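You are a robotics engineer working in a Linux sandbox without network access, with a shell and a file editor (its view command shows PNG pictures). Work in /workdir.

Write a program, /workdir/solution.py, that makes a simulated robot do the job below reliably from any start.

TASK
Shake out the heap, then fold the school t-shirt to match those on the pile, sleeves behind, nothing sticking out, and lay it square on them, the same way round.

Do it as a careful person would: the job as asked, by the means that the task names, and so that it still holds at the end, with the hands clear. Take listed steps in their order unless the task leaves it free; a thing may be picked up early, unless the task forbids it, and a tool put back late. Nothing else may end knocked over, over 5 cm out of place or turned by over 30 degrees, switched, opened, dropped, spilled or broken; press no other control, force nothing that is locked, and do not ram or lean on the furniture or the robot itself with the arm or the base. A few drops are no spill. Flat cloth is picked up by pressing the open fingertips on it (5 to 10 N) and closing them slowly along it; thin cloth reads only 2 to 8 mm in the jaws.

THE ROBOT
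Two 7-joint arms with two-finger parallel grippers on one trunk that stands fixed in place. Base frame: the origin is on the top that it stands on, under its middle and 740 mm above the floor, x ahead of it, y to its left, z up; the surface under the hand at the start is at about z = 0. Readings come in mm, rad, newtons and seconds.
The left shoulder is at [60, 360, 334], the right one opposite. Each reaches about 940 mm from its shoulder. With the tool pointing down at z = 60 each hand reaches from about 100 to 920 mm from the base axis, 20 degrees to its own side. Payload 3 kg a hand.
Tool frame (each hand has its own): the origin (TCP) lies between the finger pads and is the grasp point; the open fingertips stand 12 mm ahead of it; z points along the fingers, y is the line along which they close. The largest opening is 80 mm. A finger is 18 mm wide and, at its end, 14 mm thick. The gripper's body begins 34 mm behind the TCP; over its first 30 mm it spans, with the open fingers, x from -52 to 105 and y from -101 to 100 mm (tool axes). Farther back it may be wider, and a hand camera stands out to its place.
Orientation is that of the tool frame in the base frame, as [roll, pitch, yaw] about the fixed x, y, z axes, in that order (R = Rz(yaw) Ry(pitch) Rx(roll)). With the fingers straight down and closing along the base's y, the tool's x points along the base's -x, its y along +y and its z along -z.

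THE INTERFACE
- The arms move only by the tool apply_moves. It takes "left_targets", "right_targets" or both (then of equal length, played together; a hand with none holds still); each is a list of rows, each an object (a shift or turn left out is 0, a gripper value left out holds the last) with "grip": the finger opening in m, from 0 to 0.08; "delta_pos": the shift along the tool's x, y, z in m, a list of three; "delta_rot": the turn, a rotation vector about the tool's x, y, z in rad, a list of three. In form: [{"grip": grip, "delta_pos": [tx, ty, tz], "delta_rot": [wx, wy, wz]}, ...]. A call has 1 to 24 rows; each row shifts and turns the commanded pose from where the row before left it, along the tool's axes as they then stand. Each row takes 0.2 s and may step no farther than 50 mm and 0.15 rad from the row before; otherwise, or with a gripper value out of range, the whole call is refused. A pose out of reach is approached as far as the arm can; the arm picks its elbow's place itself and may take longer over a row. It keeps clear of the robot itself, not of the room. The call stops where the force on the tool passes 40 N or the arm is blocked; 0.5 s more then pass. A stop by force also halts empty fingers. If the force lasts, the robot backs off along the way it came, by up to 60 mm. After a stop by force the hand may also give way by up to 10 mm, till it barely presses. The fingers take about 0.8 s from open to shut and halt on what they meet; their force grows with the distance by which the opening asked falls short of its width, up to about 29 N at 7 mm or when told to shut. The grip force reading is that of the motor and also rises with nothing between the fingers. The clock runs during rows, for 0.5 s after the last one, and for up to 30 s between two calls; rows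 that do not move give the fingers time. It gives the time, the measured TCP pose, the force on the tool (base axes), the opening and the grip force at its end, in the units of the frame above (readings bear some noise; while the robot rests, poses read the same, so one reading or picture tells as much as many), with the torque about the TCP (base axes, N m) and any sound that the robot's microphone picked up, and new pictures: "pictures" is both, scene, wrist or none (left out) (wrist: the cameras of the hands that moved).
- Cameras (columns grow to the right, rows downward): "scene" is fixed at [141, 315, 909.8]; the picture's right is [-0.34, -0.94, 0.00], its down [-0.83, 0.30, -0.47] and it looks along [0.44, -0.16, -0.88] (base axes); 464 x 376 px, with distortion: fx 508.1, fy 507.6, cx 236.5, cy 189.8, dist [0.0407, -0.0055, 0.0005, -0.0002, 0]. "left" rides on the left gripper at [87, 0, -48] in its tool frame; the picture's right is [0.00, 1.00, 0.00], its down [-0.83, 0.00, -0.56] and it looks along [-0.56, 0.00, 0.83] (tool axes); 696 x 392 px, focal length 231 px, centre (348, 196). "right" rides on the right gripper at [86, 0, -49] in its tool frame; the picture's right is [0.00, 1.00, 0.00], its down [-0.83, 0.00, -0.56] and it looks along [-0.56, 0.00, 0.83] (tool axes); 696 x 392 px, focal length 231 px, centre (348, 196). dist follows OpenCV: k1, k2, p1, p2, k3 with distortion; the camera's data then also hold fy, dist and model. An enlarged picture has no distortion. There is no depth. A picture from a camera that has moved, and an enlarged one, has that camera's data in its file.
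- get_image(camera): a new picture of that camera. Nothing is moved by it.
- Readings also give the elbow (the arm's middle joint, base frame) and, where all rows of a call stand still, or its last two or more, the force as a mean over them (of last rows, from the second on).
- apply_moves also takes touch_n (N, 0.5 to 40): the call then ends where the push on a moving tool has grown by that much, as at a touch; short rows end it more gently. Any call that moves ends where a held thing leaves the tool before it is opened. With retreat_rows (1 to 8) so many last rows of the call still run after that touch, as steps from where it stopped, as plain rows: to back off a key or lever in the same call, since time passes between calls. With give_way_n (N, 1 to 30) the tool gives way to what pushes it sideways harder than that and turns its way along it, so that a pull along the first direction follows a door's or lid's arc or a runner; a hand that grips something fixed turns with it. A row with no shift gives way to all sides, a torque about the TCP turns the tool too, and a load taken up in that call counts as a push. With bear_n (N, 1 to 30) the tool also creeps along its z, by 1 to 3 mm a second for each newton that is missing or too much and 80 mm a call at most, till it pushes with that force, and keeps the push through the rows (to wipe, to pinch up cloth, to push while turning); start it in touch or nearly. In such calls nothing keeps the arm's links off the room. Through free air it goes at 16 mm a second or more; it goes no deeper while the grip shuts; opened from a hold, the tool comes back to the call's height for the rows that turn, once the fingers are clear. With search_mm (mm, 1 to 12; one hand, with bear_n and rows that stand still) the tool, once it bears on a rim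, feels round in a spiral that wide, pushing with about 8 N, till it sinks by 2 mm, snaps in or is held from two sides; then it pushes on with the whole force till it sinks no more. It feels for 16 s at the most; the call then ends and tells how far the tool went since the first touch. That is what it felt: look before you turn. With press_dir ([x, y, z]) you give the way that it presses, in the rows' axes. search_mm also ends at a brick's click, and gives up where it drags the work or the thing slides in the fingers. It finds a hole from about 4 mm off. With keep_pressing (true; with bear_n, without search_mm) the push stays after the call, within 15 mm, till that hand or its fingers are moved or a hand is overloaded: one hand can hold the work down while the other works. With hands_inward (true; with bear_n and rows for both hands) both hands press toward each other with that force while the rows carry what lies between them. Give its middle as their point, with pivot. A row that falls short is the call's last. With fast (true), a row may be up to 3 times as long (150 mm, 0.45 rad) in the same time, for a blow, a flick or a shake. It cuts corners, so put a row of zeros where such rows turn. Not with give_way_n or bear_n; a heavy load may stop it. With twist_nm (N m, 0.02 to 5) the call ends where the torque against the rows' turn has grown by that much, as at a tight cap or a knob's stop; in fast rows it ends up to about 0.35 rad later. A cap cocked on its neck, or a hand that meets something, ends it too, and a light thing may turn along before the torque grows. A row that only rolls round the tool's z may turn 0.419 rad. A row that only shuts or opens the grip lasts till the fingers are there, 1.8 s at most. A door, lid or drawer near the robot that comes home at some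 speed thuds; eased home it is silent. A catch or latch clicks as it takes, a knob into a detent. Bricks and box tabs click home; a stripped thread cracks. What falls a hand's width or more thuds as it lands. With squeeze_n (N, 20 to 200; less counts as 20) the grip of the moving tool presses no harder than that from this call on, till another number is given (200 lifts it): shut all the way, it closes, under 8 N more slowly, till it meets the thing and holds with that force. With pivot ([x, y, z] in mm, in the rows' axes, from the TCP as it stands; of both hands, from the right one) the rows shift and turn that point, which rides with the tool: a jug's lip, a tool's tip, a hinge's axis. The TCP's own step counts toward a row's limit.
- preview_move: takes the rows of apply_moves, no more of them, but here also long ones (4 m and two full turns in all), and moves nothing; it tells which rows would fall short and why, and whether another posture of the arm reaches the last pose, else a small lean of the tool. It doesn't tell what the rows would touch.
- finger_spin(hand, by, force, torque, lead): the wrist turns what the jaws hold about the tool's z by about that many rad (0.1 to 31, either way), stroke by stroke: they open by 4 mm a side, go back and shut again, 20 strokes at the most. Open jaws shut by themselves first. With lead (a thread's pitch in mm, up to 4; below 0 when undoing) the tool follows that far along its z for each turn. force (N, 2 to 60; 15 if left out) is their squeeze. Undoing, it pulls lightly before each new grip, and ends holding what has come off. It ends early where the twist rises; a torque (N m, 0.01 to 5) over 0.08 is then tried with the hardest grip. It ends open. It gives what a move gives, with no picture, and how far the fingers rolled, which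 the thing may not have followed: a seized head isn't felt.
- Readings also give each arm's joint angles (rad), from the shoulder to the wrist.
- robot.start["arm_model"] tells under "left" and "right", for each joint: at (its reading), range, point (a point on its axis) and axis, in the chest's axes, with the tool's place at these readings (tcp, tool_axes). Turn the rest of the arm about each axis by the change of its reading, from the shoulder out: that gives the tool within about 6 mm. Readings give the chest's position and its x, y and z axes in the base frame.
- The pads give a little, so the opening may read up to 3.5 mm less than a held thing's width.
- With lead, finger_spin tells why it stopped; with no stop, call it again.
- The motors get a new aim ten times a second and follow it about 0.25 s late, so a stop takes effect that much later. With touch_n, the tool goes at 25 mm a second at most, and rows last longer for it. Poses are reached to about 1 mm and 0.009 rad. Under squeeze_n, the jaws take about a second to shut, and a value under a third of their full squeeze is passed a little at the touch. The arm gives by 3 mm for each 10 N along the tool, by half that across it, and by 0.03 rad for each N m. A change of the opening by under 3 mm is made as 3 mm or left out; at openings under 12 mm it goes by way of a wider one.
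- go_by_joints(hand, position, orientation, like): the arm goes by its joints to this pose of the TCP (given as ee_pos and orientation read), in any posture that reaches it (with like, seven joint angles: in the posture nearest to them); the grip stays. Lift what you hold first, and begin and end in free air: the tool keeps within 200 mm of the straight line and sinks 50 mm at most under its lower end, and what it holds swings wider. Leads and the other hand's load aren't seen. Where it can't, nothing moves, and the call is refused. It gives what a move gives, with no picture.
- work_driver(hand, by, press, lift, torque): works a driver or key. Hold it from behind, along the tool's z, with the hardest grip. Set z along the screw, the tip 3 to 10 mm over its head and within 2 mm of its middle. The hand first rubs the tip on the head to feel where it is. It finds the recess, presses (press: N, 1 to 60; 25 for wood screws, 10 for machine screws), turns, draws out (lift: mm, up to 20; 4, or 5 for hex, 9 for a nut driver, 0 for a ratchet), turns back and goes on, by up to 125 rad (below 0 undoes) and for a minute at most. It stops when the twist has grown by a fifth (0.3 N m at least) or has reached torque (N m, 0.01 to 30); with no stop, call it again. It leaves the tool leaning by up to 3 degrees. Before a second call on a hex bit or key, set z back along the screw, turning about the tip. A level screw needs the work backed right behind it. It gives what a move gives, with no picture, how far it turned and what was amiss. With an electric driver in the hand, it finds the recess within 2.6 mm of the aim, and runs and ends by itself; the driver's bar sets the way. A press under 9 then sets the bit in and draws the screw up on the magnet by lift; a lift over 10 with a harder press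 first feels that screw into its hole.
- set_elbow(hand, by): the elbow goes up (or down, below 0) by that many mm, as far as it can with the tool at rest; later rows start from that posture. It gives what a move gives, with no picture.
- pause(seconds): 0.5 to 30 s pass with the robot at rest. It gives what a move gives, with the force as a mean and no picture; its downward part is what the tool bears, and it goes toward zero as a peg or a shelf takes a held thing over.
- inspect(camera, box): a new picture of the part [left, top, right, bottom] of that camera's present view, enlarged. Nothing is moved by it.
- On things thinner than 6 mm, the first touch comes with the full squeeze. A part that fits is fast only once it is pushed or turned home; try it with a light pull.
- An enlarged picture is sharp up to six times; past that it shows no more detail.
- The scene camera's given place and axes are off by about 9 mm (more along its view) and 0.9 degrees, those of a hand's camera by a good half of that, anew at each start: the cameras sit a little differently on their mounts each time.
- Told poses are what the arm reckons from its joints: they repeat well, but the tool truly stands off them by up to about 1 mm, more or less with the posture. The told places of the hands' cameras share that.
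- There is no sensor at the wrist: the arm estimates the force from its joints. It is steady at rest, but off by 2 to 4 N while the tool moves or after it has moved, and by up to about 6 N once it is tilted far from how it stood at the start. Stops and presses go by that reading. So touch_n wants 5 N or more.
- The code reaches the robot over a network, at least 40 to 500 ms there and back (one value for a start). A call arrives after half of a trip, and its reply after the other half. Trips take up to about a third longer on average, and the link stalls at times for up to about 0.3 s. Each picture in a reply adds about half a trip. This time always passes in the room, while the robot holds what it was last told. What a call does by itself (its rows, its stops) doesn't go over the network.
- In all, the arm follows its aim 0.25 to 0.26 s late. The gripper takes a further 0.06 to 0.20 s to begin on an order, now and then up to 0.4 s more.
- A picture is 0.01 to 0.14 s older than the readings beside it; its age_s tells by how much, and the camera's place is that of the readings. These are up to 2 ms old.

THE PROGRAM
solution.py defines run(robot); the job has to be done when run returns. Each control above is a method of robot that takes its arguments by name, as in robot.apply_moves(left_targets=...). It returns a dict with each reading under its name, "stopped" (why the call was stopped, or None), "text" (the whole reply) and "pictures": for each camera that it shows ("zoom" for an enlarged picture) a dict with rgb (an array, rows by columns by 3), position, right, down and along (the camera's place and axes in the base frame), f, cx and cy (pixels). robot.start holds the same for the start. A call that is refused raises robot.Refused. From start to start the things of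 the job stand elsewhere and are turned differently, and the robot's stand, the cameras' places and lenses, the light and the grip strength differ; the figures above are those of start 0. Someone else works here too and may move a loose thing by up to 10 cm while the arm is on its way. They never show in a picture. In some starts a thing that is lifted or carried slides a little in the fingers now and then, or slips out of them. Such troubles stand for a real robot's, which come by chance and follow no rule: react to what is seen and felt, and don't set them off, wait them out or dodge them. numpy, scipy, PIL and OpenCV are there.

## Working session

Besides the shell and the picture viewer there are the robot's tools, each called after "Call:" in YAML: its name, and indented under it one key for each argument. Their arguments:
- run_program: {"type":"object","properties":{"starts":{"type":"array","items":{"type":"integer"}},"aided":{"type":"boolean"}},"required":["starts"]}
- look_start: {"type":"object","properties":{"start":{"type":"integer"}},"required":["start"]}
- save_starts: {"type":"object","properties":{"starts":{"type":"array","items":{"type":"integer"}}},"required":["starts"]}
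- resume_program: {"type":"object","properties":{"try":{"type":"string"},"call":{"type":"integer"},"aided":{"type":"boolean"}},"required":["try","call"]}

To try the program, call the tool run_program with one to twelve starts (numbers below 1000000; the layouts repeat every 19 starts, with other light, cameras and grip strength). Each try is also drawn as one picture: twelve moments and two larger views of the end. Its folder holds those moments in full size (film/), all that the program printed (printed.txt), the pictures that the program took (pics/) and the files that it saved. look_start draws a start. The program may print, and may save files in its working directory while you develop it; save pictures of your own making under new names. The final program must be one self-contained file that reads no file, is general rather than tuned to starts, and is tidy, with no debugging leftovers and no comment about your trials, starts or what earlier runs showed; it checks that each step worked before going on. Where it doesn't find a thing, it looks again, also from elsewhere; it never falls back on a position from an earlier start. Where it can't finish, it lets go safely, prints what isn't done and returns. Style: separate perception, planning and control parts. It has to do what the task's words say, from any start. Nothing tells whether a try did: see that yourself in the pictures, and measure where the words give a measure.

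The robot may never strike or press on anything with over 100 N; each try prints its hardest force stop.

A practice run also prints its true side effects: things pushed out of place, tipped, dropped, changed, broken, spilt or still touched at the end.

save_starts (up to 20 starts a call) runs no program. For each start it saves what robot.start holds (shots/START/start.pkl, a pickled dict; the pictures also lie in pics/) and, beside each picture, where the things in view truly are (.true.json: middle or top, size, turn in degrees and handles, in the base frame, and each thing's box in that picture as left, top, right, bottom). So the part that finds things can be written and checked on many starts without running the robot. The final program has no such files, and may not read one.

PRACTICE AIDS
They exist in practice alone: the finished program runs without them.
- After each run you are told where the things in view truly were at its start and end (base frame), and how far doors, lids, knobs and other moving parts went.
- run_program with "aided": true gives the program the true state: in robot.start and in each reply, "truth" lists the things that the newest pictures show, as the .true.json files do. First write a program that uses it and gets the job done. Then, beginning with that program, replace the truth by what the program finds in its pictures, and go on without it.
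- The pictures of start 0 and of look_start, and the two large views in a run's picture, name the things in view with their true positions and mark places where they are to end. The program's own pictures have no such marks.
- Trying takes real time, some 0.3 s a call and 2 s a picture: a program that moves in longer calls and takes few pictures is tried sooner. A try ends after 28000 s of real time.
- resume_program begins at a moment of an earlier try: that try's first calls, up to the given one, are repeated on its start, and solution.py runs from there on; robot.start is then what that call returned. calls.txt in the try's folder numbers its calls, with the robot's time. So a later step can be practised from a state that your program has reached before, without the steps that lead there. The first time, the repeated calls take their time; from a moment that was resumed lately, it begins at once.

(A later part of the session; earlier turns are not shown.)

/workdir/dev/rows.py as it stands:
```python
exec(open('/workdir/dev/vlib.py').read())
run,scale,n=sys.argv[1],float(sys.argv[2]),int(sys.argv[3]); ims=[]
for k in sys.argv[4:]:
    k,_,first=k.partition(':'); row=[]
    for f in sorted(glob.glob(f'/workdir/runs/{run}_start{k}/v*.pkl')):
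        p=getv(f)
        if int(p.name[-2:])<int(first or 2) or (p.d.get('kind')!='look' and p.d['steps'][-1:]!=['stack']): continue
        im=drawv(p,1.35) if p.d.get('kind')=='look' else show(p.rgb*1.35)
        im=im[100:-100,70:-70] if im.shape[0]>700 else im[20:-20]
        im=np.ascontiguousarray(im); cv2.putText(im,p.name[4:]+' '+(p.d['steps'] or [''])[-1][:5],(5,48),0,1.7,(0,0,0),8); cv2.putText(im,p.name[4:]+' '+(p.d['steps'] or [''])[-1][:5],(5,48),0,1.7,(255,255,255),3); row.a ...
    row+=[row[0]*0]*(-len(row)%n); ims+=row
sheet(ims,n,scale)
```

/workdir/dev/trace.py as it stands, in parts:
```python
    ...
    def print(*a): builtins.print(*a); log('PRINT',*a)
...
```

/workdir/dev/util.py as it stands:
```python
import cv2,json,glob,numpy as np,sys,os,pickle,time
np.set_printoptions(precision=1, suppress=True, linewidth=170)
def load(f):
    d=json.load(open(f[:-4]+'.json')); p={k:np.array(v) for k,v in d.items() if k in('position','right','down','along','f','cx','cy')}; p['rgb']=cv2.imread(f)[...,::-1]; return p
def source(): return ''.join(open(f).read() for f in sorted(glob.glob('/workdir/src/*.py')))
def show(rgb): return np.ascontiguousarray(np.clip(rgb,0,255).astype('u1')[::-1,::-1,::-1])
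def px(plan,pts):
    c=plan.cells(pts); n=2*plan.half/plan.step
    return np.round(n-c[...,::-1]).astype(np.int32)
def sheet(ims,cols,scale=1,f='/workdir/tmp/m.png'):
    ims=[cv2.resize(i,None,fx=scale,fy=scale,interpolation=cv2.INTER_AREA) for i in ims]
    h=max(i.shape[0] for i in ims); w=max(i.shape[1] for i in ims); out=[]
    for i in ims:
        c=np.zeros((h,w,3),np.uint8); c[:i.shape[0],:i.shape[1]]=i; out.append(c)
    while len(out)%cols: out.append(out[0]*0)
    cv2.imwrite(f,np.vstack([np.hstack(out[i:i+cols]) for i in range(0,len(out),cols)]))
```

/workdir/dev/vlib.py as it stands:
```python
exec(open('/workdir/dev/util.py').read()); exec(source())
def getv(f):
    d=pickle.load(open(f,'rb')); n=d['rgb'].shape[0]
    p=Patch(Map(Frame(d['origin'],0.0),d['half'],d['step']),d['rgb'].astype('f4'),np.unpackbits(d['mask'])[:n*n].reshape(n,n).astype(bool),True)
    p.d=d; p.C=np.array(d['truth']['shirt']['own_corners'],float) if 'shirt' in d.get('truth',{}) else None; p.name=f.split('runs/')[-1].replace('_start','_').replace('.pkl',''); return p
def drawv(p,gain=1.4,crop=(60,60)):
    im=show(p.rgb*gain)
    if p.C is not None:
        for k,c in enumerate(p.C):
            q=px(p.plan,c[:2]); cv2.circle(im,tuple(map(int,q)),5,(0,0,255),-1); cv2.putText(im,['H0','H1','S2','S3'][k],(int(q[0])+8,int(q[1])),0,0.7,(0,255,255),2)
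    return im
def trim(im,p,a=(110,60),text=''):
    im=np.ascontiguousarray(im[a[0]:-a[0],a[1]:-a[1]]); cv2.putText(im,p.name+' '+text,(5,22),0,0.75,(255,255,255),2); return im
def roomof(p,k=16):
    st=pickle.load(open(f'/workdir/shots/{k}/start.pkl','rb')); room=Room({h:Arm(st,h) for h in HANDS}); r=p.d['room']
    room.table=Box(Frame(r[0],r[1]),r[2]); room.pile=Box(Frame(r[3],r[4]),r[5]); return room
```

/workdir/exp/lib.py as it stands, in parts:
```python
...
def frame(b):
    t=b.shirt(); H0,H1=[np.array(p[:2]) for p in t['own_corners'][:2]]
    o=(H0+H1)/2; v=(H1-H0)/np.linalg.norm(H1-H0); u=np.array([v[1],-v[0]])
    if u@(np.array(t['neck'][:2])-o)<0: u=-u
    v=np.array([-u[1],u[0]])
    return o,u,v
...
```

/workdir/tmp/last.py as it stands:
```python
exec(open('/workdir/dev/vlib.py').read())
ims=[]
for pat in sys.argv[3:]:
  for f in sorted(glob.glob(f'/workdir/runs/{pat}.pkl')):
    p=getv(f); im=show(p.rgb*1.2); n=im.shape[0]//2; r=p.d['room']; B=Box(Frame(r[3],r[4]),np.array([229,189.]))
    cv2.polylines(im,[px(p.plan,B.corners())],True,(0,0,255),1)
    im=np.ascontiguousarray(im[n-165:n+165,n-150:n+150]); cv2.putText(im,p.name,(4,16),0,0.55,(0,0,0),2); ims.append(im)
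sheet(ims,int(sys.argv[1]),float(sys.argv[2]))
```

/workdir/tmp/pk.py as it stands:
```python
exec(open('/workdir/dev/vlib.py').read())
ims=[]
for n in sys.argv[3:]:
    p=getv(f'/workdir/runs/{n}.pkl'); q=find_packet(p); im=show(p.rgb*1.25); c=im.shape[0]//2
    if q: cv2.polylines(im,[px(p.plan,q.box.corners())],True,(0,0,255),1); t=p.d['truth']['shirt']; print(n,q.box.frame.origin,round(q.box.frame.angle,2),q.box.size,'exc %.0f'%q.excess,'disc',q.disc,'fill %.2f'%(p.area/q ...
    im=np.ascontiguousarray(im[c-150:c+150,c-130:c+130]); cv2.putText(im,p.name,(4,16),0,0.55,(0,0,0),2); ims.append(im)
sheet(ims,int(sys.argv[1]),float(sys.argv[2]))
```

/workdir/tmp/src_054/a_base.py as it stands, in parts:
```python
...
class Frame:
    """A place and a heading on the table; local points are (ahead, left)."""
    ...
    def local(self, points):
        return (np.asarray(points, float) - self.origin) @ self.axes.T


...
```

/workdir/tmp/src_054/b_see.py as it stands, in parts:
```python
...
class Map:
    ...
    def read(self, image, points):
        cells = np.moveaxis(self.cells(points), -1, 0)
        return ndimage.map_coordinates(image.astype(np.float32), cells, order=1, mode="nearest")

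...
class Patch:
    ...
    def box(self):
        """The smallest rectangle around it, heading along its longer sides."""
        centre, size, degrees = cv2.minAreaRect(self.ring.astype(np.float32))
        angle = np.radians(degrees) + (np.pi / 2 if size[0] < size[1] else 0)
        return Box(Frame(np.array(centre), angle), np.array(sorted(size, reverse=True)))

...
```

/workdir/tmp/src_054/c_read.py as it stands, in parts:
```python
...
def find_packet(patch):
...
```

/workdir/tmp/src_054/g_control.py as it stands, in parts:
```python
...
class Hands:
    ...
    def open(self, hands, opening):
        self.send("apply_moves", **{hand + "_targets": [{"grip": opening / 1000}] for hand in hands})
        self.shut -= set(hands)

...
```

```bash
cd /workdir; for k in 60 61 62 63 64 65 74; do echo "== $k"; grep -A22 "plan_lift" runs/054_start$k/log.txt | grep -E "plan_lift|^#|HANGING|ONPILE|PRINT|PREVIEW" | sed 's/array//g; s/ \+/ /g' | cut -c1-215 | head -26; done | head -120
```

```text
== 60
 plan_lift 0.0s (-21, {'left': ([435.8, 147.3, 21. , 5. , 0.2, -0.2]), 'right': ([477.4, -1.6, 21. , 1.8, 0.3, 0.1])}, np.float64(177.9706401362754))
#90 apply t=228/1009 l:[475 158 96] F[0 0 1] w79.5 q[ 2.3 -0.6 -2. 2.4 -1. 0.7 -0.2] r:[516 8 96] F[-1 0 1] w79.5 q 
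#91 apply t=229/1011 l:[476 158 180] F[ 1 0 -1] w79.5 q[ 2. -0.5 -1.6 2.5 -0.8 0.8 -0.3] 
#92 apply t=230/1013 l:[473 158 96] F[0 0 0] w79.5 q[ 2.3 -0.6 -2. 2.5 -1. 0.7 -0.2] r:[515 9 96] F[0 2 2] w79.5 q 
#93 apply t=232/1016 l:[474 157 28] F[0 0 2] w79.5 q[ 2.5 -0.8 -2.2 2.4 -1.1 0.7 -0.2] r:[515 8 27] F[-1 1 1] w79.5 q 
#94 apply ['bear_n'] t=233/1025 l:[473 158 25] F[1 1 1] w79.5 q[ 2.5 -0.8 -2.2 2.4 -1.1 0.7 -0.2] r:[515 8 22] F[-1 3 3] w79.5 q 
#95 apply ['bear_n'] t=236/1062 l:[437 147 25] F[2 0 6] w4.2 q[ 2.4 -0.9 -2.1 2.4 -0.9 0.8 -0.3] r:[480 -1 23] F[1 2 6] w9.3 q 
#96 apply t=242/1116 l:[ 282 -227 262] F[0 0 2] w4.2 q[ 1.9 0.5 -1. 1.8 0.8 1.2 -0.6] r:[ 328 -376 261] F[0 2 2] w9.0 q 
 PREVIEW True {'left': [165.67, -262.29, 237.97, -1.28, -0.47, -0.54], 'right': [211.18, -412.04, 237.97, 1.87, 0.0, 0.0]}
#98 apply t=247/1165 l:[ 165 -262 265] F[ 0 0 -1] w4.2 q r:[ 214 -412 266] F[-1 2 0] w8.7 q 
#99 pause ['seconds'] t=248/1182 
 HANGING H0[-64 42 269] H1[-101 -85 258] S2[-95 -14 194] S3[-95 12 153] N[-82 -11 275] C[-108 -5 195] top 294.0
#102 apply t=250/1199 l:[ 165 -262 257] F[0 0 1] w4.2 q[ 2.1 0.3 -0.8 2.1 1.2 0.9 -1. ] r:[ 214 -412 264] F[-2 2 2] w8.7 q[ 0.2 -1. -0.5 3. -0.3 1.6 -1.8] right hand out of reach, approached as far as the arm can: r
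PRINT Looking again: a hand fell short of its way
#103 apply t=251/1208 l:[ 165 -262 217] F[0 0 0] w4.2 q[ 2. 0.4 -0.8 2.1 1.3 0.9 -1. ] r:[ 214 -411 263] F[-2 2 1] w8.7 q[ 0.2 -1. -0.5 3. -0.3 1.6 -1.8] right hand out of reach, approached as far as the arm can: ro
#104 apply t=253/1222 l:[ 165 -262 217] F[0 0 0] w49.8 q r:[ 214 -412 264] F[-3 1 0] w50.1 q 
#105 apply t=254/1229 l:[ 165 -262 217] F[0 0 0] w49.8 q r:[ 214 -412 264] F[-3 1 0] w50.1 q 
#106 go_by ['hand'] t=257/1257 l:[ 165 -262 217] F[0 1 0] w49.8 q 
#107 apply t=258/1270 l:[ 165 -263 217] F[-1 1 -1] w49.8 q[ 0.9 0.3 0.5 2.2 0.4 0.2 -0.5] r:[ 214 -412 264] F[-3 1 0] w50.1 q[ 0.2 -1. -0.5 3. -0.3 1.6 -1.8] left hand out of reach, approached as far as the arm can:
#108 apply t=259/1281 l:[ 165 -262 217] F[ 0 1 -1] w49.8 q[ 0.9 0.3 0.5 2.2 0.4 0.2 -0.5] r:[ 214 -412 264] F[-3 1 0] w50.1 q[ 0.2 -1. -0.5 3. -0.3 1.6 -1.8] left hand out of reach, approached as far as the arm can:
#109 apply t=261/1298 l:[276 -69 216] F[0 0 1] w49.8 q 
== 61
 plan_lift 0.0s (-21, {'left': ([477.2, 81.1, 21. , 4.6, 0.3, -0.1]), 'right': ([463.8, -62.2, 21. , 1.5, 0.2, 0.2])}, np.float64(170.7309845754372))
#91 apply t=242/1084 l:[502 78 97] F[0 1 0] w52.9 q r:[491 -66 96] F[0 1 0] w52.6 q 
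#92 apply t=244/1089 l:[503 78 27] F[-1 1 1] w52.9 q r:[491 -64 27] F[ 0 1 -1] w52.9 q 
#93 apply ['bear_n'] t=245/1103 l:[504 78 23] F[0 1 2] w53.3 q r:[489 -64 21] F[-1 1 1] w52.9 q 
#94 apply ['bear_n'] t=246/1117 l:[504 79 20] F[0 0 1] w52.9 q r:[490 -65 18] F[0 1 1] w52.9 q stopped in row 2 (right hand): the arm was blocked; the commanded pose is now the measured one
#95 apply t=248/1132 l:[503 79 27] F[ 0 0 -1] w52.9 q r:[490 -65 25] F[ 0 1 -2] w52.6 q stopped in row 1 (left hand): the arm was blocked (arm near the other arm); the commanded pose is now the measured one
#96 apply t=250/1140 l:[503 79 27] F[ 0 0 -1] w52.9 q r:[490 -65 25] F[ 0 1 -2] w52.6 q 
#97 apply t=251/1150 l:[504 78 57] F[ 0 0 -1] w52.9 q r:[490 -64 55] F[ 0 -1 0] w52.6 q stopped in row 3 (left hand): the arm was blocked (arm near the other arm); the commanded pose is now the measured one
PRINT Looking again: stopped in row 3 (left hand): the arm was blocked (arm near the other arm); the commanded pose is now the measured one
#98 apply t=253/1160 l:[503 79 56] F[0 0 0] w50.0 q r:[490 -64 54] F[ 0 -1 0] w49.7 q 
#99 apply t=254/1169 l:[503 79 130] F[0 0 1] w50.0 q r:[489 -65 129] F[0 1 0] w49.7 q 
#100 apply t=260/1177 l:[352 606 421] F[ 0 0 -1] w79.9 q r:[446 43 439] F[-1 0 -2] w79.6 q 
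#103 apply t=264/1185 l:[352 605 420] F[ 1 -1 0] w79.9 q r:[ 348 -276 441] F[ 0 0 -1] w79.6 q 
 plan_lift 0.0s (-21, {'left': ([474.1, 81.8, 21. , 4.6, 0.3, -0.1]), 'right': ([462.9, -63.2, 21. , 1.5, 0.2, 0.2])}, np.float64(172.9737744984287))
#106 apply t=271/1192 l:[502 78 93] F[0 1 1] w65.2 q r:[495 -67 95] F[1 0 0] w64.8 q 
#107 apply t=272/1196 l:[506 80 26] F[0 0 1] w65.2 q r:[496 -66 27] F[0 0 0] w64.8 q 
#108 apply ['bear_n'] t=274/1209 l:[506 80 24] F[0 0 2] w65.2 q r:[495 -65 21] F[0 0 2] w64.8 q 
#109 apply ['bear_n'] t=277/1244 l:[475 82 23] F[1 0 6] w7.6 q r:[464 -62 20] F[0 0 5] w7.2 q 
#110 apply t=282/1309 l:[ 291 -215 256] F[0 0 1] w7.2 q[-1.1 -0.6 2.1 1.8 0.8 1.2 -0.6] r:[ 339 -353 256] F[-1 0 0] w6.5 q 
 PREVIEW False {'left': [183.53, -253.47, 232.97, -1.23, -0.09, -0.59], 'right': [232.22, -390.56, 232.97, 1.91, 0.0, 0.0]}
 PREVIEW True {'left': [183.53, -253.47, 232.97, -1.23, -0.28, -0.57], 'right': [232.22, -390.56, 232.97, 1.91, 0.0, 0.0]}
#113 apply t=286/1351 l:[ 184 -252 262] F[ 0 -1 1] w7.2 q[-1.1 -0.4 2.2 2. 1.1 1.1 -0.7] r:[ 233 -390 262] F[ 2 -1 0] w6.5 q 
#114 pause ['seconds'] t=288/1362 
 HANGING H0[-72 41 279] H1[-83 -43 258] S2[-104 -54 200] S3[-114 65 195] N[-72 3 294] C[-107 5 189] top 305.0
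#117 apply t=294/1403 l:[ 336 -199 88] F[-1 0 0] w7.2 q[-1.4 -0.7 2.5 2. 0.7 0.6 -0.6] r:[ 386 -337 88] F[0 1 0] w6.5 q 
#118 apply t=295/1416 l:[ 335 -199 87] F[1 0 1] w30.2 q[-1.4 -0.7 2.5 2. 0.7 0.6 -0.6] r:[ 386 -337 87] F[ 0 0 -1] w30.2 q 
== 62
 plan_lift 0.0s (-23, {'left': ([549.4, 100.5, 21. , 4.7, 0.3, -0.1]), 'right': ([546. , -48.8, 21. , 1.5, 0.2, 0.2])}, np.float64(179.43302612107337))
#121 apply t=282/1210 l:[579 99 98] F[-1 1 2] w59.0 q[ 2.6 -0.9 -2. 2. -1.1 0.9 -0.5] r:[574 -50 96] F[1 0 0] w59.0 q 
#122 apply t=283/1212 l:[579 99 180] F[ 0 2 -1] w59.0 q[ 2.5 -0.8 -1.9 2. -0.9 1. -0.5] 
#123 go_by ['hand'] t=287/1217 l:[579 99 179] F[0 1 0] w59.0 q 
#124 apply t=289/1219 l:[579 100 97] F[-1 1 0] w59.0 q r:[576 -49 96] F[ 1 -1 0] w59.0 q 
#125 apply t=290/1224 l:[578 99 27] F[-1 0 0] w59.0 q r:[575 -49 27] F[ 1 -1 1] w59.0 q 
#126 apply ['bear_n'] t=291/1234 l:[578 100 22] F[0 1 2] w59.0 q r:[574 -50 23] F[ 2 -2 0] w59.0 q 
#127 apply ['bear_n'] t=292/1245 l:[582 102 20] F[-1 0 0] w59.0 q r:[577 -51 21] F[ 0 2 -1] w59.0 q stopped in row 3 (right hand): the arm was blocked (hand on something outside); the commanded pose is now the measu
#128 apply t=293/1255 l:[582 102 28] F[ 0 1 -1] w59.0 q r:[577 -52 28] F[ 1 2 -1] w59.0 q 
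#129 apply t=294/1258 l:[582 102 28] F[ 0 0 -1] w59.0 q r:[577 -52 28] F[ 1 2 -1] w59.0 q 
#130 apply t=295/1262 l:[583 102 55] F[0 0 0] w59.0 q r:[578 -51 56] F[ 2 -1 0] w59.0 q stopped in row 3 (left hand): the arm was blocked (arm near the other arm); the commanded pose is now the measured one
PRINT Looking again: stopped in row 3 (left hand): the arm was blocked (arm near the other arm); the commanded pose is now the measured one
#131 apply t=296/1264 l:[582 102 54] F[0 1 0] w50.0 q r:[578 -52 54] F[3 0 0] w50.0 q 
#132 apply t=297/1265 l:[582 103 129] F[0 1 0] w50.0 q r:[578 -52 129] F[ 0 1 -2] w50.0 q 
#133 apply t=303/1271 l:[350 604 419] F[-1 1 0] w79.9 q r:[496 27 440] F[0 0 3] w79.9 q 
#136 apply t=308/1279 l:[350 605 420] F[0 1 0] w79.9 q r:[ 382 -386 440] F[ 2 0 -1] w79.9 q 
 plan_lift 0.0s (-23, {'left': ([546.9, 100.9, 21. , 4.7, 0.3, -0.1]), 'right': ([543.9, -49. , 21. , 1.6, 0.2, 0.2])}, np.float64(178.66426862437353))
#139 apply t=313/1292 l:[578 100 96] F[-1 1 0] w63.0 q r:[576 -51 95] F[0 1 0] w63.0 q 
#140 apply t=315/1299 l:[579 100 27] F[-1 1 0] w63.0 q r:[576 -50 28] F[-1 1 0] w63.0 q 
#141 apply ['bear_n'] t=316/1313 l:[578 100 20] F[-1 2 1] w63.0 q r:[576 -50 24] F[2 1 3] w63.0 q 
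#142 apply ['bear_n'] t=319/1348 l:[548 100 20] F[2 2 7] w8.8 q r:[546 -49 21] F[3 0 6] w8.1 q 
#143 apply t=325/1411 l:[ 366 -309 260] F[ 0 1 -1] w7.7 q r:[ 357 -457 262] F[-1 2 0] w7.6 q 
 PREVIEW True {'left': [249.38, -301.33, 238.66, -1.64, -0.19, -0.07], 'right': [239.17, -449.3, 238.66, 1.5, 0.0, 0.0]}
#145 apply t=329/1451 l:[ 249 -301 266] F[ 0 0 -1] w7.7 q[ 0.4 0.6 1. 1.7 -0.6 0.9 -0. ] r:[ 239 -450 267] F[1 0 0] w7.6 q 
#146 pause ['seconds'] t=331/1467 
 HANGING H0[-89 40 277] H1[-100 -41 265] S2[-98 -46 201] S3[-97 46 190] N[-80 3 278] C[-104 2 188] top 307.0
== 63
 plan_lift 0.0s (-23, {'left': ([520.2, 78.1, 21. , 4.7, 0.3, -0.2]), 'right': ([523.1, -67.4, 21. , 1.6, 0.3, 0.2])}, np.float64(176.94651450519484))
#108 apply t=251/1045 l:[553 80 95] F[-1 1 -1] w61.9 q r:[553 -67 96] F[-1 0 -1] w61.9 q 
#109 apply t=252/1050 l:[550 78 27] F[0 1 0] w61.9 q r:[554 -66 28] F[ 1 -1 0] w61.9 q 
#110 apply ['bear_n'] t=253/1063 l:[550 78 22] F[1 1 0] w61.9 q r:[553 -66 21] F[1 0 0] w61.9 q 
#111 apply ['bear_n'] t=254/1073 l:[552 78 20] F[-1 1 0] w62.1 q r:[555 -67 20] F[0 0 0] w62.1 q stopped in row 3 (right hand): the arm was blocked (forearm on the other arm); the commanded pose is now the measured 
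#112 apply t=255/1079 l:[552 78 27] F[ 0 -1 0] w61.9 q r:[555 -67 28] F[ 0 1 -1] w61.9 q 
#113 apply t=256/1084 l:[552 78 27] F[0 0 0] w61.9 q r:[555 -67 28] F[ 0 1 -1] w61.9 q 
#114 apply t=257/1091 l:[552 77 71] F[ 1 1 -1] w61.9 q r:[556 -67 72] F[ 0 -2 -1] w61.9 q stopped in row 3 (left hand): the arm was blocked (arm near the other arm); the commanded pose is now the measured one
PRINT Looking again: stopped in row 3 (left hand): the arm was blocked (arm near the other arm); the commanded pose is now the measured one
#115 apply t=258/1092 l:[552 78 70] F[ 1 1 -1] w50.0 q r:[555 -67 70] F[ 0 -1 -1] w50.0 q 
#116 apply t=260/1093 l:[552 78 145] F[ 0 1 -2] w50.0 q r:[555 -68 145] F[ 0 -1 -1] w50.0 q 
#117 apply t=265/1099 l:[351 604 421] F[ 0 0 -1] w80.0 q r:[502 30 440] F[ 0 -1 0] w80.0 q 
#120 apply t=270/1106 l:[350 606 419] F[-1 0 0] w80.0 q r:[ 390 -401 439] F[ 0 -1 0] w80.0 q 
 plan_lift 0.0s (-23, {'left': ([521.3, 78.9, 21. , 4.7, 0.3, -0.2]), 'right': ([524.1, -67.9, 21. , 1.6, 0.3, 0.2])}, np.float64(177.67332145191375))
#123 apply t=276/1116 l:[552 78 98] F[ 0 1 -1] w61.9 q r:[555 -68 96] F[ 0 0 -2] w61.9 q 
#124 apply t=277/1120 l:[551 79 27] F[ 0 2 -1] w61.9 q r:[556 -67 26] F[ 1 -1 0] w61.9 q 
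#125 apply ['bear_n'] t=278/1131 l:[552 79 21] F[0 1 1] w61.9 q r:[555 -67 20] F[ 1 -1 1] w61.9 q 
#126 apply ['bear_n'] t=281/1162 l:[523 78 22] F[2 1 8] w9.9 q r:[526 -68 20] F[2 0 7] w8.6 q 
#127 apply t=287/1220 l:[ 349 -320 259] F[1 0 0] w8.7 q[-1.7 -0.8 2.6 1.1 0.7 1.4 -0.5] r:[ 384 -464 260] F[-1 0 -2] w7.0 q 
 PREVIEW True {'left': [237.9, -345.37, 237.67, -1.35, -0.19, -0.6], 'right': [270.94, -489.92, 237.67, 1.8, 0.0, 0.0]}
#129 apply t=290/1257 l:[ 238 -345 267] F[ 0 0 -1] w8.6 q[-1.5 -0.7 2.5 1.4 1.1 1.3 -0.7] r:[ 271 -489 266] F[ 1 -1 0] w7.0 q 
#130 pause ['seconds'] t=292/1276 
 HANGING H0[-82 45 256] H1[-84 -35 273] S2[-98 -28 200] S3[-110 71 191] N[-86 6 297] C[-109 6 192] top 307.0
#133 apply t=295/1323 l:[ 354 -319 170] F[ 0 -1 0] w8.6 q[-1.5 -1. 2.3 1.3 1.1 1.2 -0.7] r:[ 394 -462 164] F[ 0 1 -1] w7.0 q[ 0.8 -0.6 -1.2 2.8 -0.9 0.8 -1.5] left hand out of reach, approached as far as the arm can
PRINT Looking again: a hand fell short of its way
#134 apply t=297/1347 l:[ 353 -320 95] F[ 0 -1 -1] w8.6 q[-1.5 -1.1 2.4 1.3 1.1 1.2 -0.8] r:[ 393 -462 94] F[ 1 -1 -2] w7.0 q[ 1.2 -0.4 -1.7 2.8 -1. 0.5 -1.4] 
== 64
 plan_lift 0.0s (-22, {'left': ([501.7, 74. , 21. , 4.7, 0.3, -0.1]), 'right': ([493.9, -76.5, 21. , 1.5, 0.2, 0.2])}, np.float64(180.2574372039914))
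#104 apply t=242/1154 l:[526 73 93] F[0 0 2] w52.8 q r:[517 -77 95] F[-1 2 -2] w53.0 q 
#105 apply t=243/1160 l:[528 73 27] F[-1 0 3] w52.8 q r:[520 -78 27] F[-1 1 -1] w53.0 q 
#106 apply ['bear_n'] t=244/1169 l:[528 73 25] F[0 0 2] w52.8 q r:[519 -77 21] F[0 1 1] w53.0 q 
#107 apply ['bear_n'] t=245/1177 l:[528 74 22] F[-1 0 1] w52.8 q r:[520 -78 18] F[0 2 0] w53.0 q stopped in row 2 (right hand): the arm was blocked (hand on something outside); the commanded pose is now the measured
#108 apply t=246/1184 l:[528 74 30] F[-1 0 0] w52.8 q r:[519 -78 25] F[ 0 2 -2] w53.0 q 
#109 apply t=247/1193 l:[528 74 30] F[-1 0 0] w52.8 q r:[519 -78 25] F[ 0 2 -2] w53.0 q 
#110 apply t=248/1201 l:[528 74 105] F[ 0 -1 0] w52.8 q[-0.4 0.7 0.9 2.1 -0.6 0.9 -0.7] r:[519 -78 102] F[ 1 2 -2] w53.0 q 
#111 apply t=249/1209 l:[518 73 28] F[ 0 -1 0] w52.8 q r:[510 -77 26] F[1 1 1] w53.0 q 
#112 apply ['bear_n'] t=250/1219 l:[517 73 22] F[ 0 -1 1] w52.8 q r:[510 -77 23] F[0 2 2] w53.0 q 
#113 apply ['bear_n'] t=253/1244 l:[494 76 22] F[ 1 -1 8] w11.9 q r:[486 -80 19] F[2 2 3] w7.7 q 
#114 apply t=258/1291 l:[ 315 -243 263] F[-1 0 1] w10.9 q[ 0.3 0.7 1. 1.6 -0.3 1.2 -0.1] r:[ 334 -389 262] F[ 1 3 -1] w7.4 q[ 0.8 -1.2 -0.9 2.9 -0.8 1.4 -1.1] 
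 PREVIEW True {'left': [204.59, -255.9, 240.26, -1.46, 0.03, -0.3], 'right': [221.93, -402.46, 240.26, 1.69, 0.0, 0.0]}
#116 apply t=262/1331 l:[ 205 -256 269] F[1 0 3] w10.9 q[ 0.4 0.6 1. 1.8 -0.2 1.1 0. ] r:[ 222 -402 269] F[ 1 2 -1] w7.3 q 
#117 pause ['seconds'] t=263/1347 
 HANGING H0[-84 54 256] H1[-96 -48 267] S2[-107 -55 184] S3[-118 -27 195] N[-71 -2 262] C[-113 4 191] top 298.0
```

```bash
cd /workdir; python3 tmp/last.py 2 1.5 054_start61/v11 054_start64/v10; cp tmp/m.png tmp/m1.png; python3 tmp/pk.py 4 1.2 054_start60/v07 054_start61/v07 054_start65/v07 054_start74/v07 054_start62/v09 054_start63/v08 054_start64/v08 | cut -c1-260
```

```text
054_start60/v07 [420.8  62.9] 0.27 [222.3 198.6] exc 6 disc [-8.1 -3.5] fill 0.89 top 48.0 own [[111.0, 22.0], [52.0, -86.0], [3.0, -24.0], [-42.0, 18.0]] neck [104. -11.]
054_start61/v07 [420.   14.2] -0.09 [199.6 187.9] exc 4 disc [-7.   7.1] fill 0.95 top 62.0 own [[101.0, 31.0], [79.0, -41.0], [14.0, -58.0], [8.0, 68.0]] neck [48.  5.]
054_start65/v07 [449.6   9.2] 0.03 [213.9 191.4] exc 2 disc [-17.8  -1.3] fill 0.95 top 44.0 own [[91.0, 44.0], [85.0, -44.0], [11.0, 8.0], [-61.0, 11.0]] neck [103.  -2.]
054_start74/v07 [441.4  -6.7] 0.04 [224.7 188.2] exc 9 disc [-7.6  6.9] fill 0.94 top 42.0 own [[79.0, 27.0], [57.0, -40.0], [-15.0, -40.0], [1.0, 79.0]] neck [107.  10.]
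054_start62/v09 [496.8  27. ] -0.02 [212.1 193.4] exc 4 disc [-8.4  4.9] fill 0.97 top 40.0 own [[86.0, 39.0], [73.0, -38.0], [18.0, -49.0], [-3.0, 53.0]] neck [102.   5.]
054_start63/v08 [474.2   4.4] 0.02 [211.6 189.6] exc 3 disc [-22.5   4.5] fill 0.98 top 42.0 own [[107.0, 35.0], [78.0, -32.0], [7.0, -33.0], [-11.0, 72.0]] neck [103.   4.]
054_start64/v08 [442.    1.6] -0.05 [208.8 194.7] exc 5 disc [-14.1  -0.2] fill 0.97 top 36.0 own [[96.0, 50.0], [76.0, -52.0], [-13.0, -60.0], [-7.0, -30.0]] neck [99.  0.]
```

View /workdir/tmp/m.png

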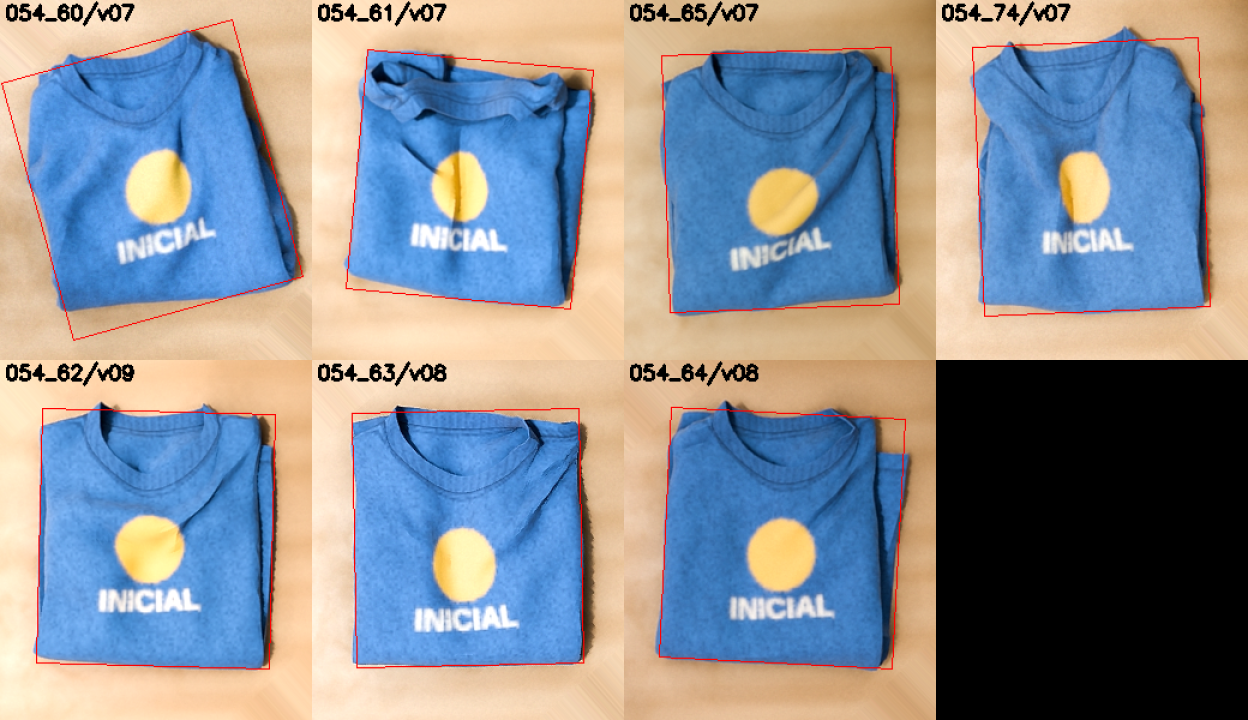

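View /workdir/tmp/m1.png

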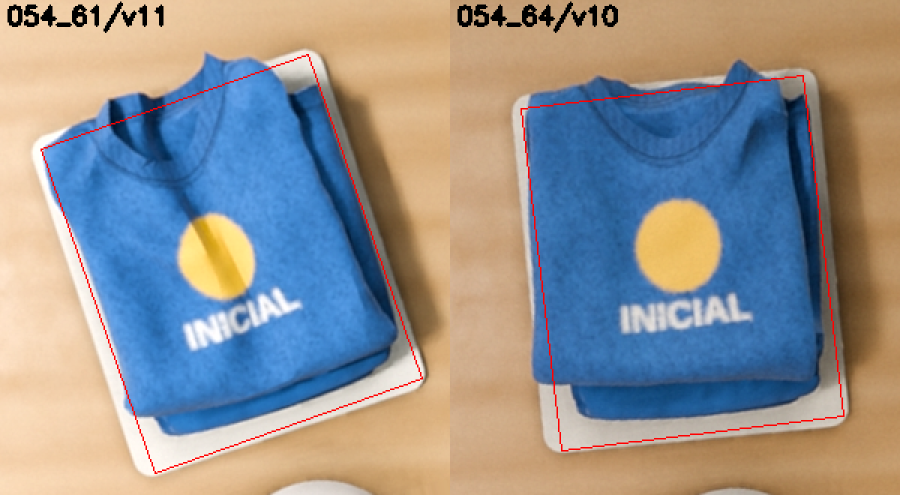

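```bash
cd /workdir; cat > tmp/t27.py <<'EOF'
exec(open('/workdir/dev/vlib.py').read())
for n in '054_start61/v11 054_start64/v10 053_start44/v09'.split():
    p=getv(f'/workdir/runs/{n}.pkl'); t=p.d['truth']; P=t['folded school t-shirt top']; F=Frame(np.array(P['centre'][:2]),np.radians(P['yaw']+90))
    print(n,F.local(np.array(t['shirt']['corners'])[:,:2]).round().tolist(),np.array(t['shirt']['corners'])[:,2])
print(t['shirt']); print(P)
for n in '054_start62/v09 054_start63/v08 054_start64/v08 054_start61/v09 053_start44/v07'.split():
    p=getv(f'/workdir/runs/{n}.pkl'); t=p.d['truth']; q=find_packet(p)
    print(n,q.box.size,q.box.frame.local(np.array(t['shirt']['corners'])[:,:2]).round().tolist())
EOF
python3 tmp/t27.py; for k in 62 63 65; do echo == $k; grep -A9 HANGING runs/054_start$k/log.txt | sed 's/array//g; s/ \+/ /g' | cut -c1-420 | head -7; done; grep -h "out of reach" runs/054_start60/log.txt | head -1 | cut -c150-500;  echo; grep -A30 plan_lift runs/054_start74/log.txt | sed 's/array//g; s/ \+/ /g' | cut -c1-250 | head -14
```

```text
054_start61/v11 [[-84.0, -91.0], [91.0, -95.0], [109.0, 91.0], [-76.0, 99.0]] [54. 58. 78. 65.]
054_start64/v10 [[-92.0, -74.0], [100.0, -94.0], [122.0, 93.0], [-70.0, 108.0]] [67. 56. 44. 60.]
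053_start44/v09 [[-136.0, -87.0], [78.0, -90.0], [74.0, 88.0], [-118.0, 108.0]] [59. 68. 71. 68.]
{'name': 'blue school t-shirt', 'centre': [320.0, -400.0, 63.0], 'corners': [[240.0, -510.0, 59.0], [449.0, -465.0, 68.0], [405.0, -293.0, 71.0], [214.0, -316.0, 68.0]], 'top_z': 87.0, 'own_corners': [[401.0, -337.0, 63.0], [395.0, -426.0, 57.0], [357.0, -440.0, 58.0], [326.0, -373.0, 64.0]], 'lies_open': 0.28, 'neck': [434.0, -382.0, 51.0]}
{'name': 'folded school t-shirt', 'centre': [353.0, -395.0, 39.0], 'size': [189.0, 229.0, 21.0], 'yaw': -77.0, 'tilt': 0, 'foot_top_z': [29.0, 50.0]}
054_start62/v09 [212.1 193.4] [[101.0, -82.0], [89.0, 95.0], [-101.0, 96.0], [-110.0, -92.0]]
054_start63/v08 [211.6 189.6] [[-105.0, -89.0], [93.0, -91.0], [97.0, 92.0], [-99.0, 94.0]]
054_start64/v08 [208.8 194.7] [[72.0, -104.0], [97.0, 84.0], [-104.0, 96.0], [-108.0, -87.0]]
054_start61/v09 [209.1 189.3] [[77.0, -95.0], [96.0, 93.0], [-88.0, 95.0], [-106.0, -82.0]]
053_start44/v07 [213.8 195.1] [[99.0, -88.0], [87.0, 89.0], [-105.0, 93.0], [-99.0, -100.0]]
== 62
 HANGING H0[-89 40 277] H1[-100 -41 265] S2[-98 -46 201] S3[-97 46 190] N[-80 3 278] C[-104 2 188] top 307.0
#149 apply t=335/1503 l:[ 413 -313 100] F[0 0 0] w7.7 q[ 0.6 1.1 0.7 1.3 -0.7 1. -0.2] r:[ 407 -462 88] F[ 2 -1 1] w7.6 q[ 1.6 -0.2 -2. 2.8 -0.5 0.3 -1.4] left hand out of reach, approached as far as the arm can: row 13 (row 13: the arm would meet the other arm; short by 13.0 mm and 0.0 rad)
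PRINT Looking again: a hand fell short of its way
#150 apply t=336/1510 l:[ 413 -314 95] F[0 0 0] w7.7 q r:[ 407 -462 88] F[ 2 -2 1] w7.6 q[ 1.6 -0.2 -2. 2.8 -0.5 0.3 -1.4] 
#151 apply t=338/1520 l:[ 413 -314 95] F[0 0 0] w50.2 q r:[ 407 -462 88] F[ 2 -2 1] w50.0 q[ 1.6 -0.2 -2. 2.8 -0.5 0.3 -1.4] 
#152 apply t=339/1530 l:[ 413 -313 170] F[ 0 0 -1] w50.2 q r:[ 407 -462 163] F[ 1 -1 -1] w50.0 q[ 0.7 -0.4 -1.1 2.8 -0.6 0.6 -1.4] 
#153 apply t=340/1534 l:[ 413 -313 170] F[ 0 0 -1] w50.2 q r:[ 407 -462 163] F[ 1 -1 -1] w50.0 q[ 0.7 -0.4 -1.1 2.8 -0.6 0.6 -1.4] 
== 63
 HANGING H0[-82 45 256] H1[-84 -35 273] S2[-98 -28 200] S3[-110 71 191] N[-86 6 297] C[-109 6 192] top 307.0
#133 apply t=295/1323 l:[ 354 -319 170] F[ 0 -1 0] w8.6 q[-1.5 -1. 2.3 1.3 1.1 1.2 -0.7] r:[ 394 -462 164] F[ 0 1 -1] w7.0 q[ 0.8 -0.6 -1.2 2.8 -0.9 0.8 -1.5] left hand out of reach, approached as far as the arm can: row 8 (row 8: the arm would meet the other arm; short by 8.0 mm and 0.035 rad)
PRINT Looking again: a hand fell short of its way
#134 apply t=297/1347 l:[ 353 -320 95] F[ 0 -1 -1] w8.6 q[-1.5 -1.1 2.4 1.3 1.1 1.2 -0.8] r:[ 393 -462 94] F[ 1 -1 -2] w7.0 q[ 1.2 -0.4 -1.7 2.8 -1. 0.5 -1.4] 
#135 apply t=299/1368 l:[ 353 -319 95] F[ 0 -1 -1] w49.8 q[-1.5 -1.1 2.4 1.3 1.1 1.2 -0.8] r:[ 393 -462 94] F[ 1 -1 -2] w50.2 q[ 1.2 -0.4 -1.7 2.8 -1. 0.5 -1.4] 
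#136 apply t=301/1382 l:[ 354 -319 170] F[1 0 0] w49.8 q[-1.5 -0.9 2.3 1.3 1. 1.2 -0.7] r:[ 394 -461 169] F[-1 -1 -1] w50.2 q[ 0.8 -0.6 -1.2 2.8 -0.9 0.8 -1.5] 
#137 apply t=302/1383 l:[ 354 -319 170] F[1 0 0] w49.8 q[-1.5 -0.9 2.3 1.3 1. 1.2 -0.7] r:[ 393 -462 170] F[-1 -1 -1] w50.2 q[ 0.8 -0.6 -1.2 2.8 -0.9 0.8 -1.5] 
== 65
.  -0.3  1.6 -1.8]  right hand out of reach, approached as far as the arm can: row 1 (row 1: the arm would meet the other arm; short by 5.0 mm and 0.017 rad)

 plan_lift 0.0s (-22, {'left': ([476.5, 67. , 21. , 4.8, 0.2, -0.2]), 'right': ([482.9, -77.1, 21. , 1.6, 0.3, 0.2])}, np.float64(180.3324862658813))
#103 apply t=231/992 l:[514 68 97] F[ 0 -1 2] w79.9 q[ 2.5 -1. -1.9 2.2 -1.2 1. -0.2] r:[519 -76 95] F[ 1 0 -2] w79.9 q 
#104 apply t=232/994 l:[515 68 180] F[-2 -1 1] w79.9 q[ 2.4 -0.9 -1.7 2.2 -1. 1.1 -0.3] 
#105 go_by ['hand'] t=236/1000 l:[514 68 180] F[ 0 -1 1] w79.9 q 
#106 apply t=238/1002 l:[515 69 96] F[-1 -2 2] w79.9 q r:[522 -75 96] F[ 1 1 -1] w79.9 q 
#107 apply t=240/1007 l:[516 69 28] F[ 0 -2 0] w79.9 q r:[522 -75 27] F[1 0 0] w79.9 q 
#108 apply ['bear_n'] t=241/1019 l:[516 69 24] F[ 0 -2 3] w79.9 q r:[522 -76 22] F[0 0 1] w79.9 q 
#109 apply ['bear_n'] t=243/1042 l:[508 73 22] F[-2 -2 1] w30.6 q r:[514 -82 20] F[0 1 0] w30.9 q stopped in row 7 (right hand): the arm was blocked; the commanded pose is now the measured one
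#110 apply t=244/1054 l:[508 73 30] F[-2 -1 0] w33.7 q r:[514 -82 28] F[ 0 0 -1] w33.0 q 
#111 apply t=246/1073 l:[508 73 29] F[-2 -1 0] w77.5 q r:[514 -82 28] F[ 0 0 -1] w77.9 q 
#112 apply t=247/1080 l:[507 73 104] F[-1 -2 0] w77.5 q r:[514 -81 103] F[0 0 0] w77.9 q 
#113 apply t=248/1087 l:[500 67 28] F[ 0 -2 1] w77.5 q r:[506 -77 28] F[0 0 0] w77.9 q 
#114 apply ['bear_n'] t=249/1098 l:[500 68 24] F[ 1 -1 2] w77.5 q r:[506 -76 21] F[ 0 -1 2] w77.9 q 
#115 apply ['bear_n'] t=251/1120 l:[488 69 24] F[-1 -3 1] w22.8 q r:[495 -79 22] F[0 0 0] w48.3 q stopped in row 8 (right hand): the arm was blocked (forearm on the other arm); the commanded pose is now the measured one
```

```bash
cd /workdir; cat tmp/big.py; python3 dev/rows.py 054 0.33 7 57 59 60 61 62 63 64 65 69 70 73 74 2>&1 | tail -1; python3 -c "
import cv2; im=cv2.imread('/workdir/tmp/m.png'); print(im.shape); h=im.shape[0]//2; cv2.imwrite('/workdir/tmp/m1.png',im[:h]); cv2.imwrite('/workdir/tmp/m2.png',im[h:])"
```

```text
exec(open('/workdir/dev/vlib.py').read())
ims=[]
for n in sys.argv[3:]:
    p=getv(f'/workdir/runs/{n}.pkl'); im=drawv(p,1.25); c=im.shape[0]//2; b=np.ptp(p.ring[:,1])/2+45
    im=np.ascontiguousarray(im[c-250:c+260,c-int(max(b,130)):c+int(max(b,130))]); cv2.putText(im,p.name,(4,16),0,0.55,(0,0,0),2); ims.append(im)
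sheet(ims,int(sys.argv[1]),float(sys.argv[2]))
(3330, 1435, 3)
```

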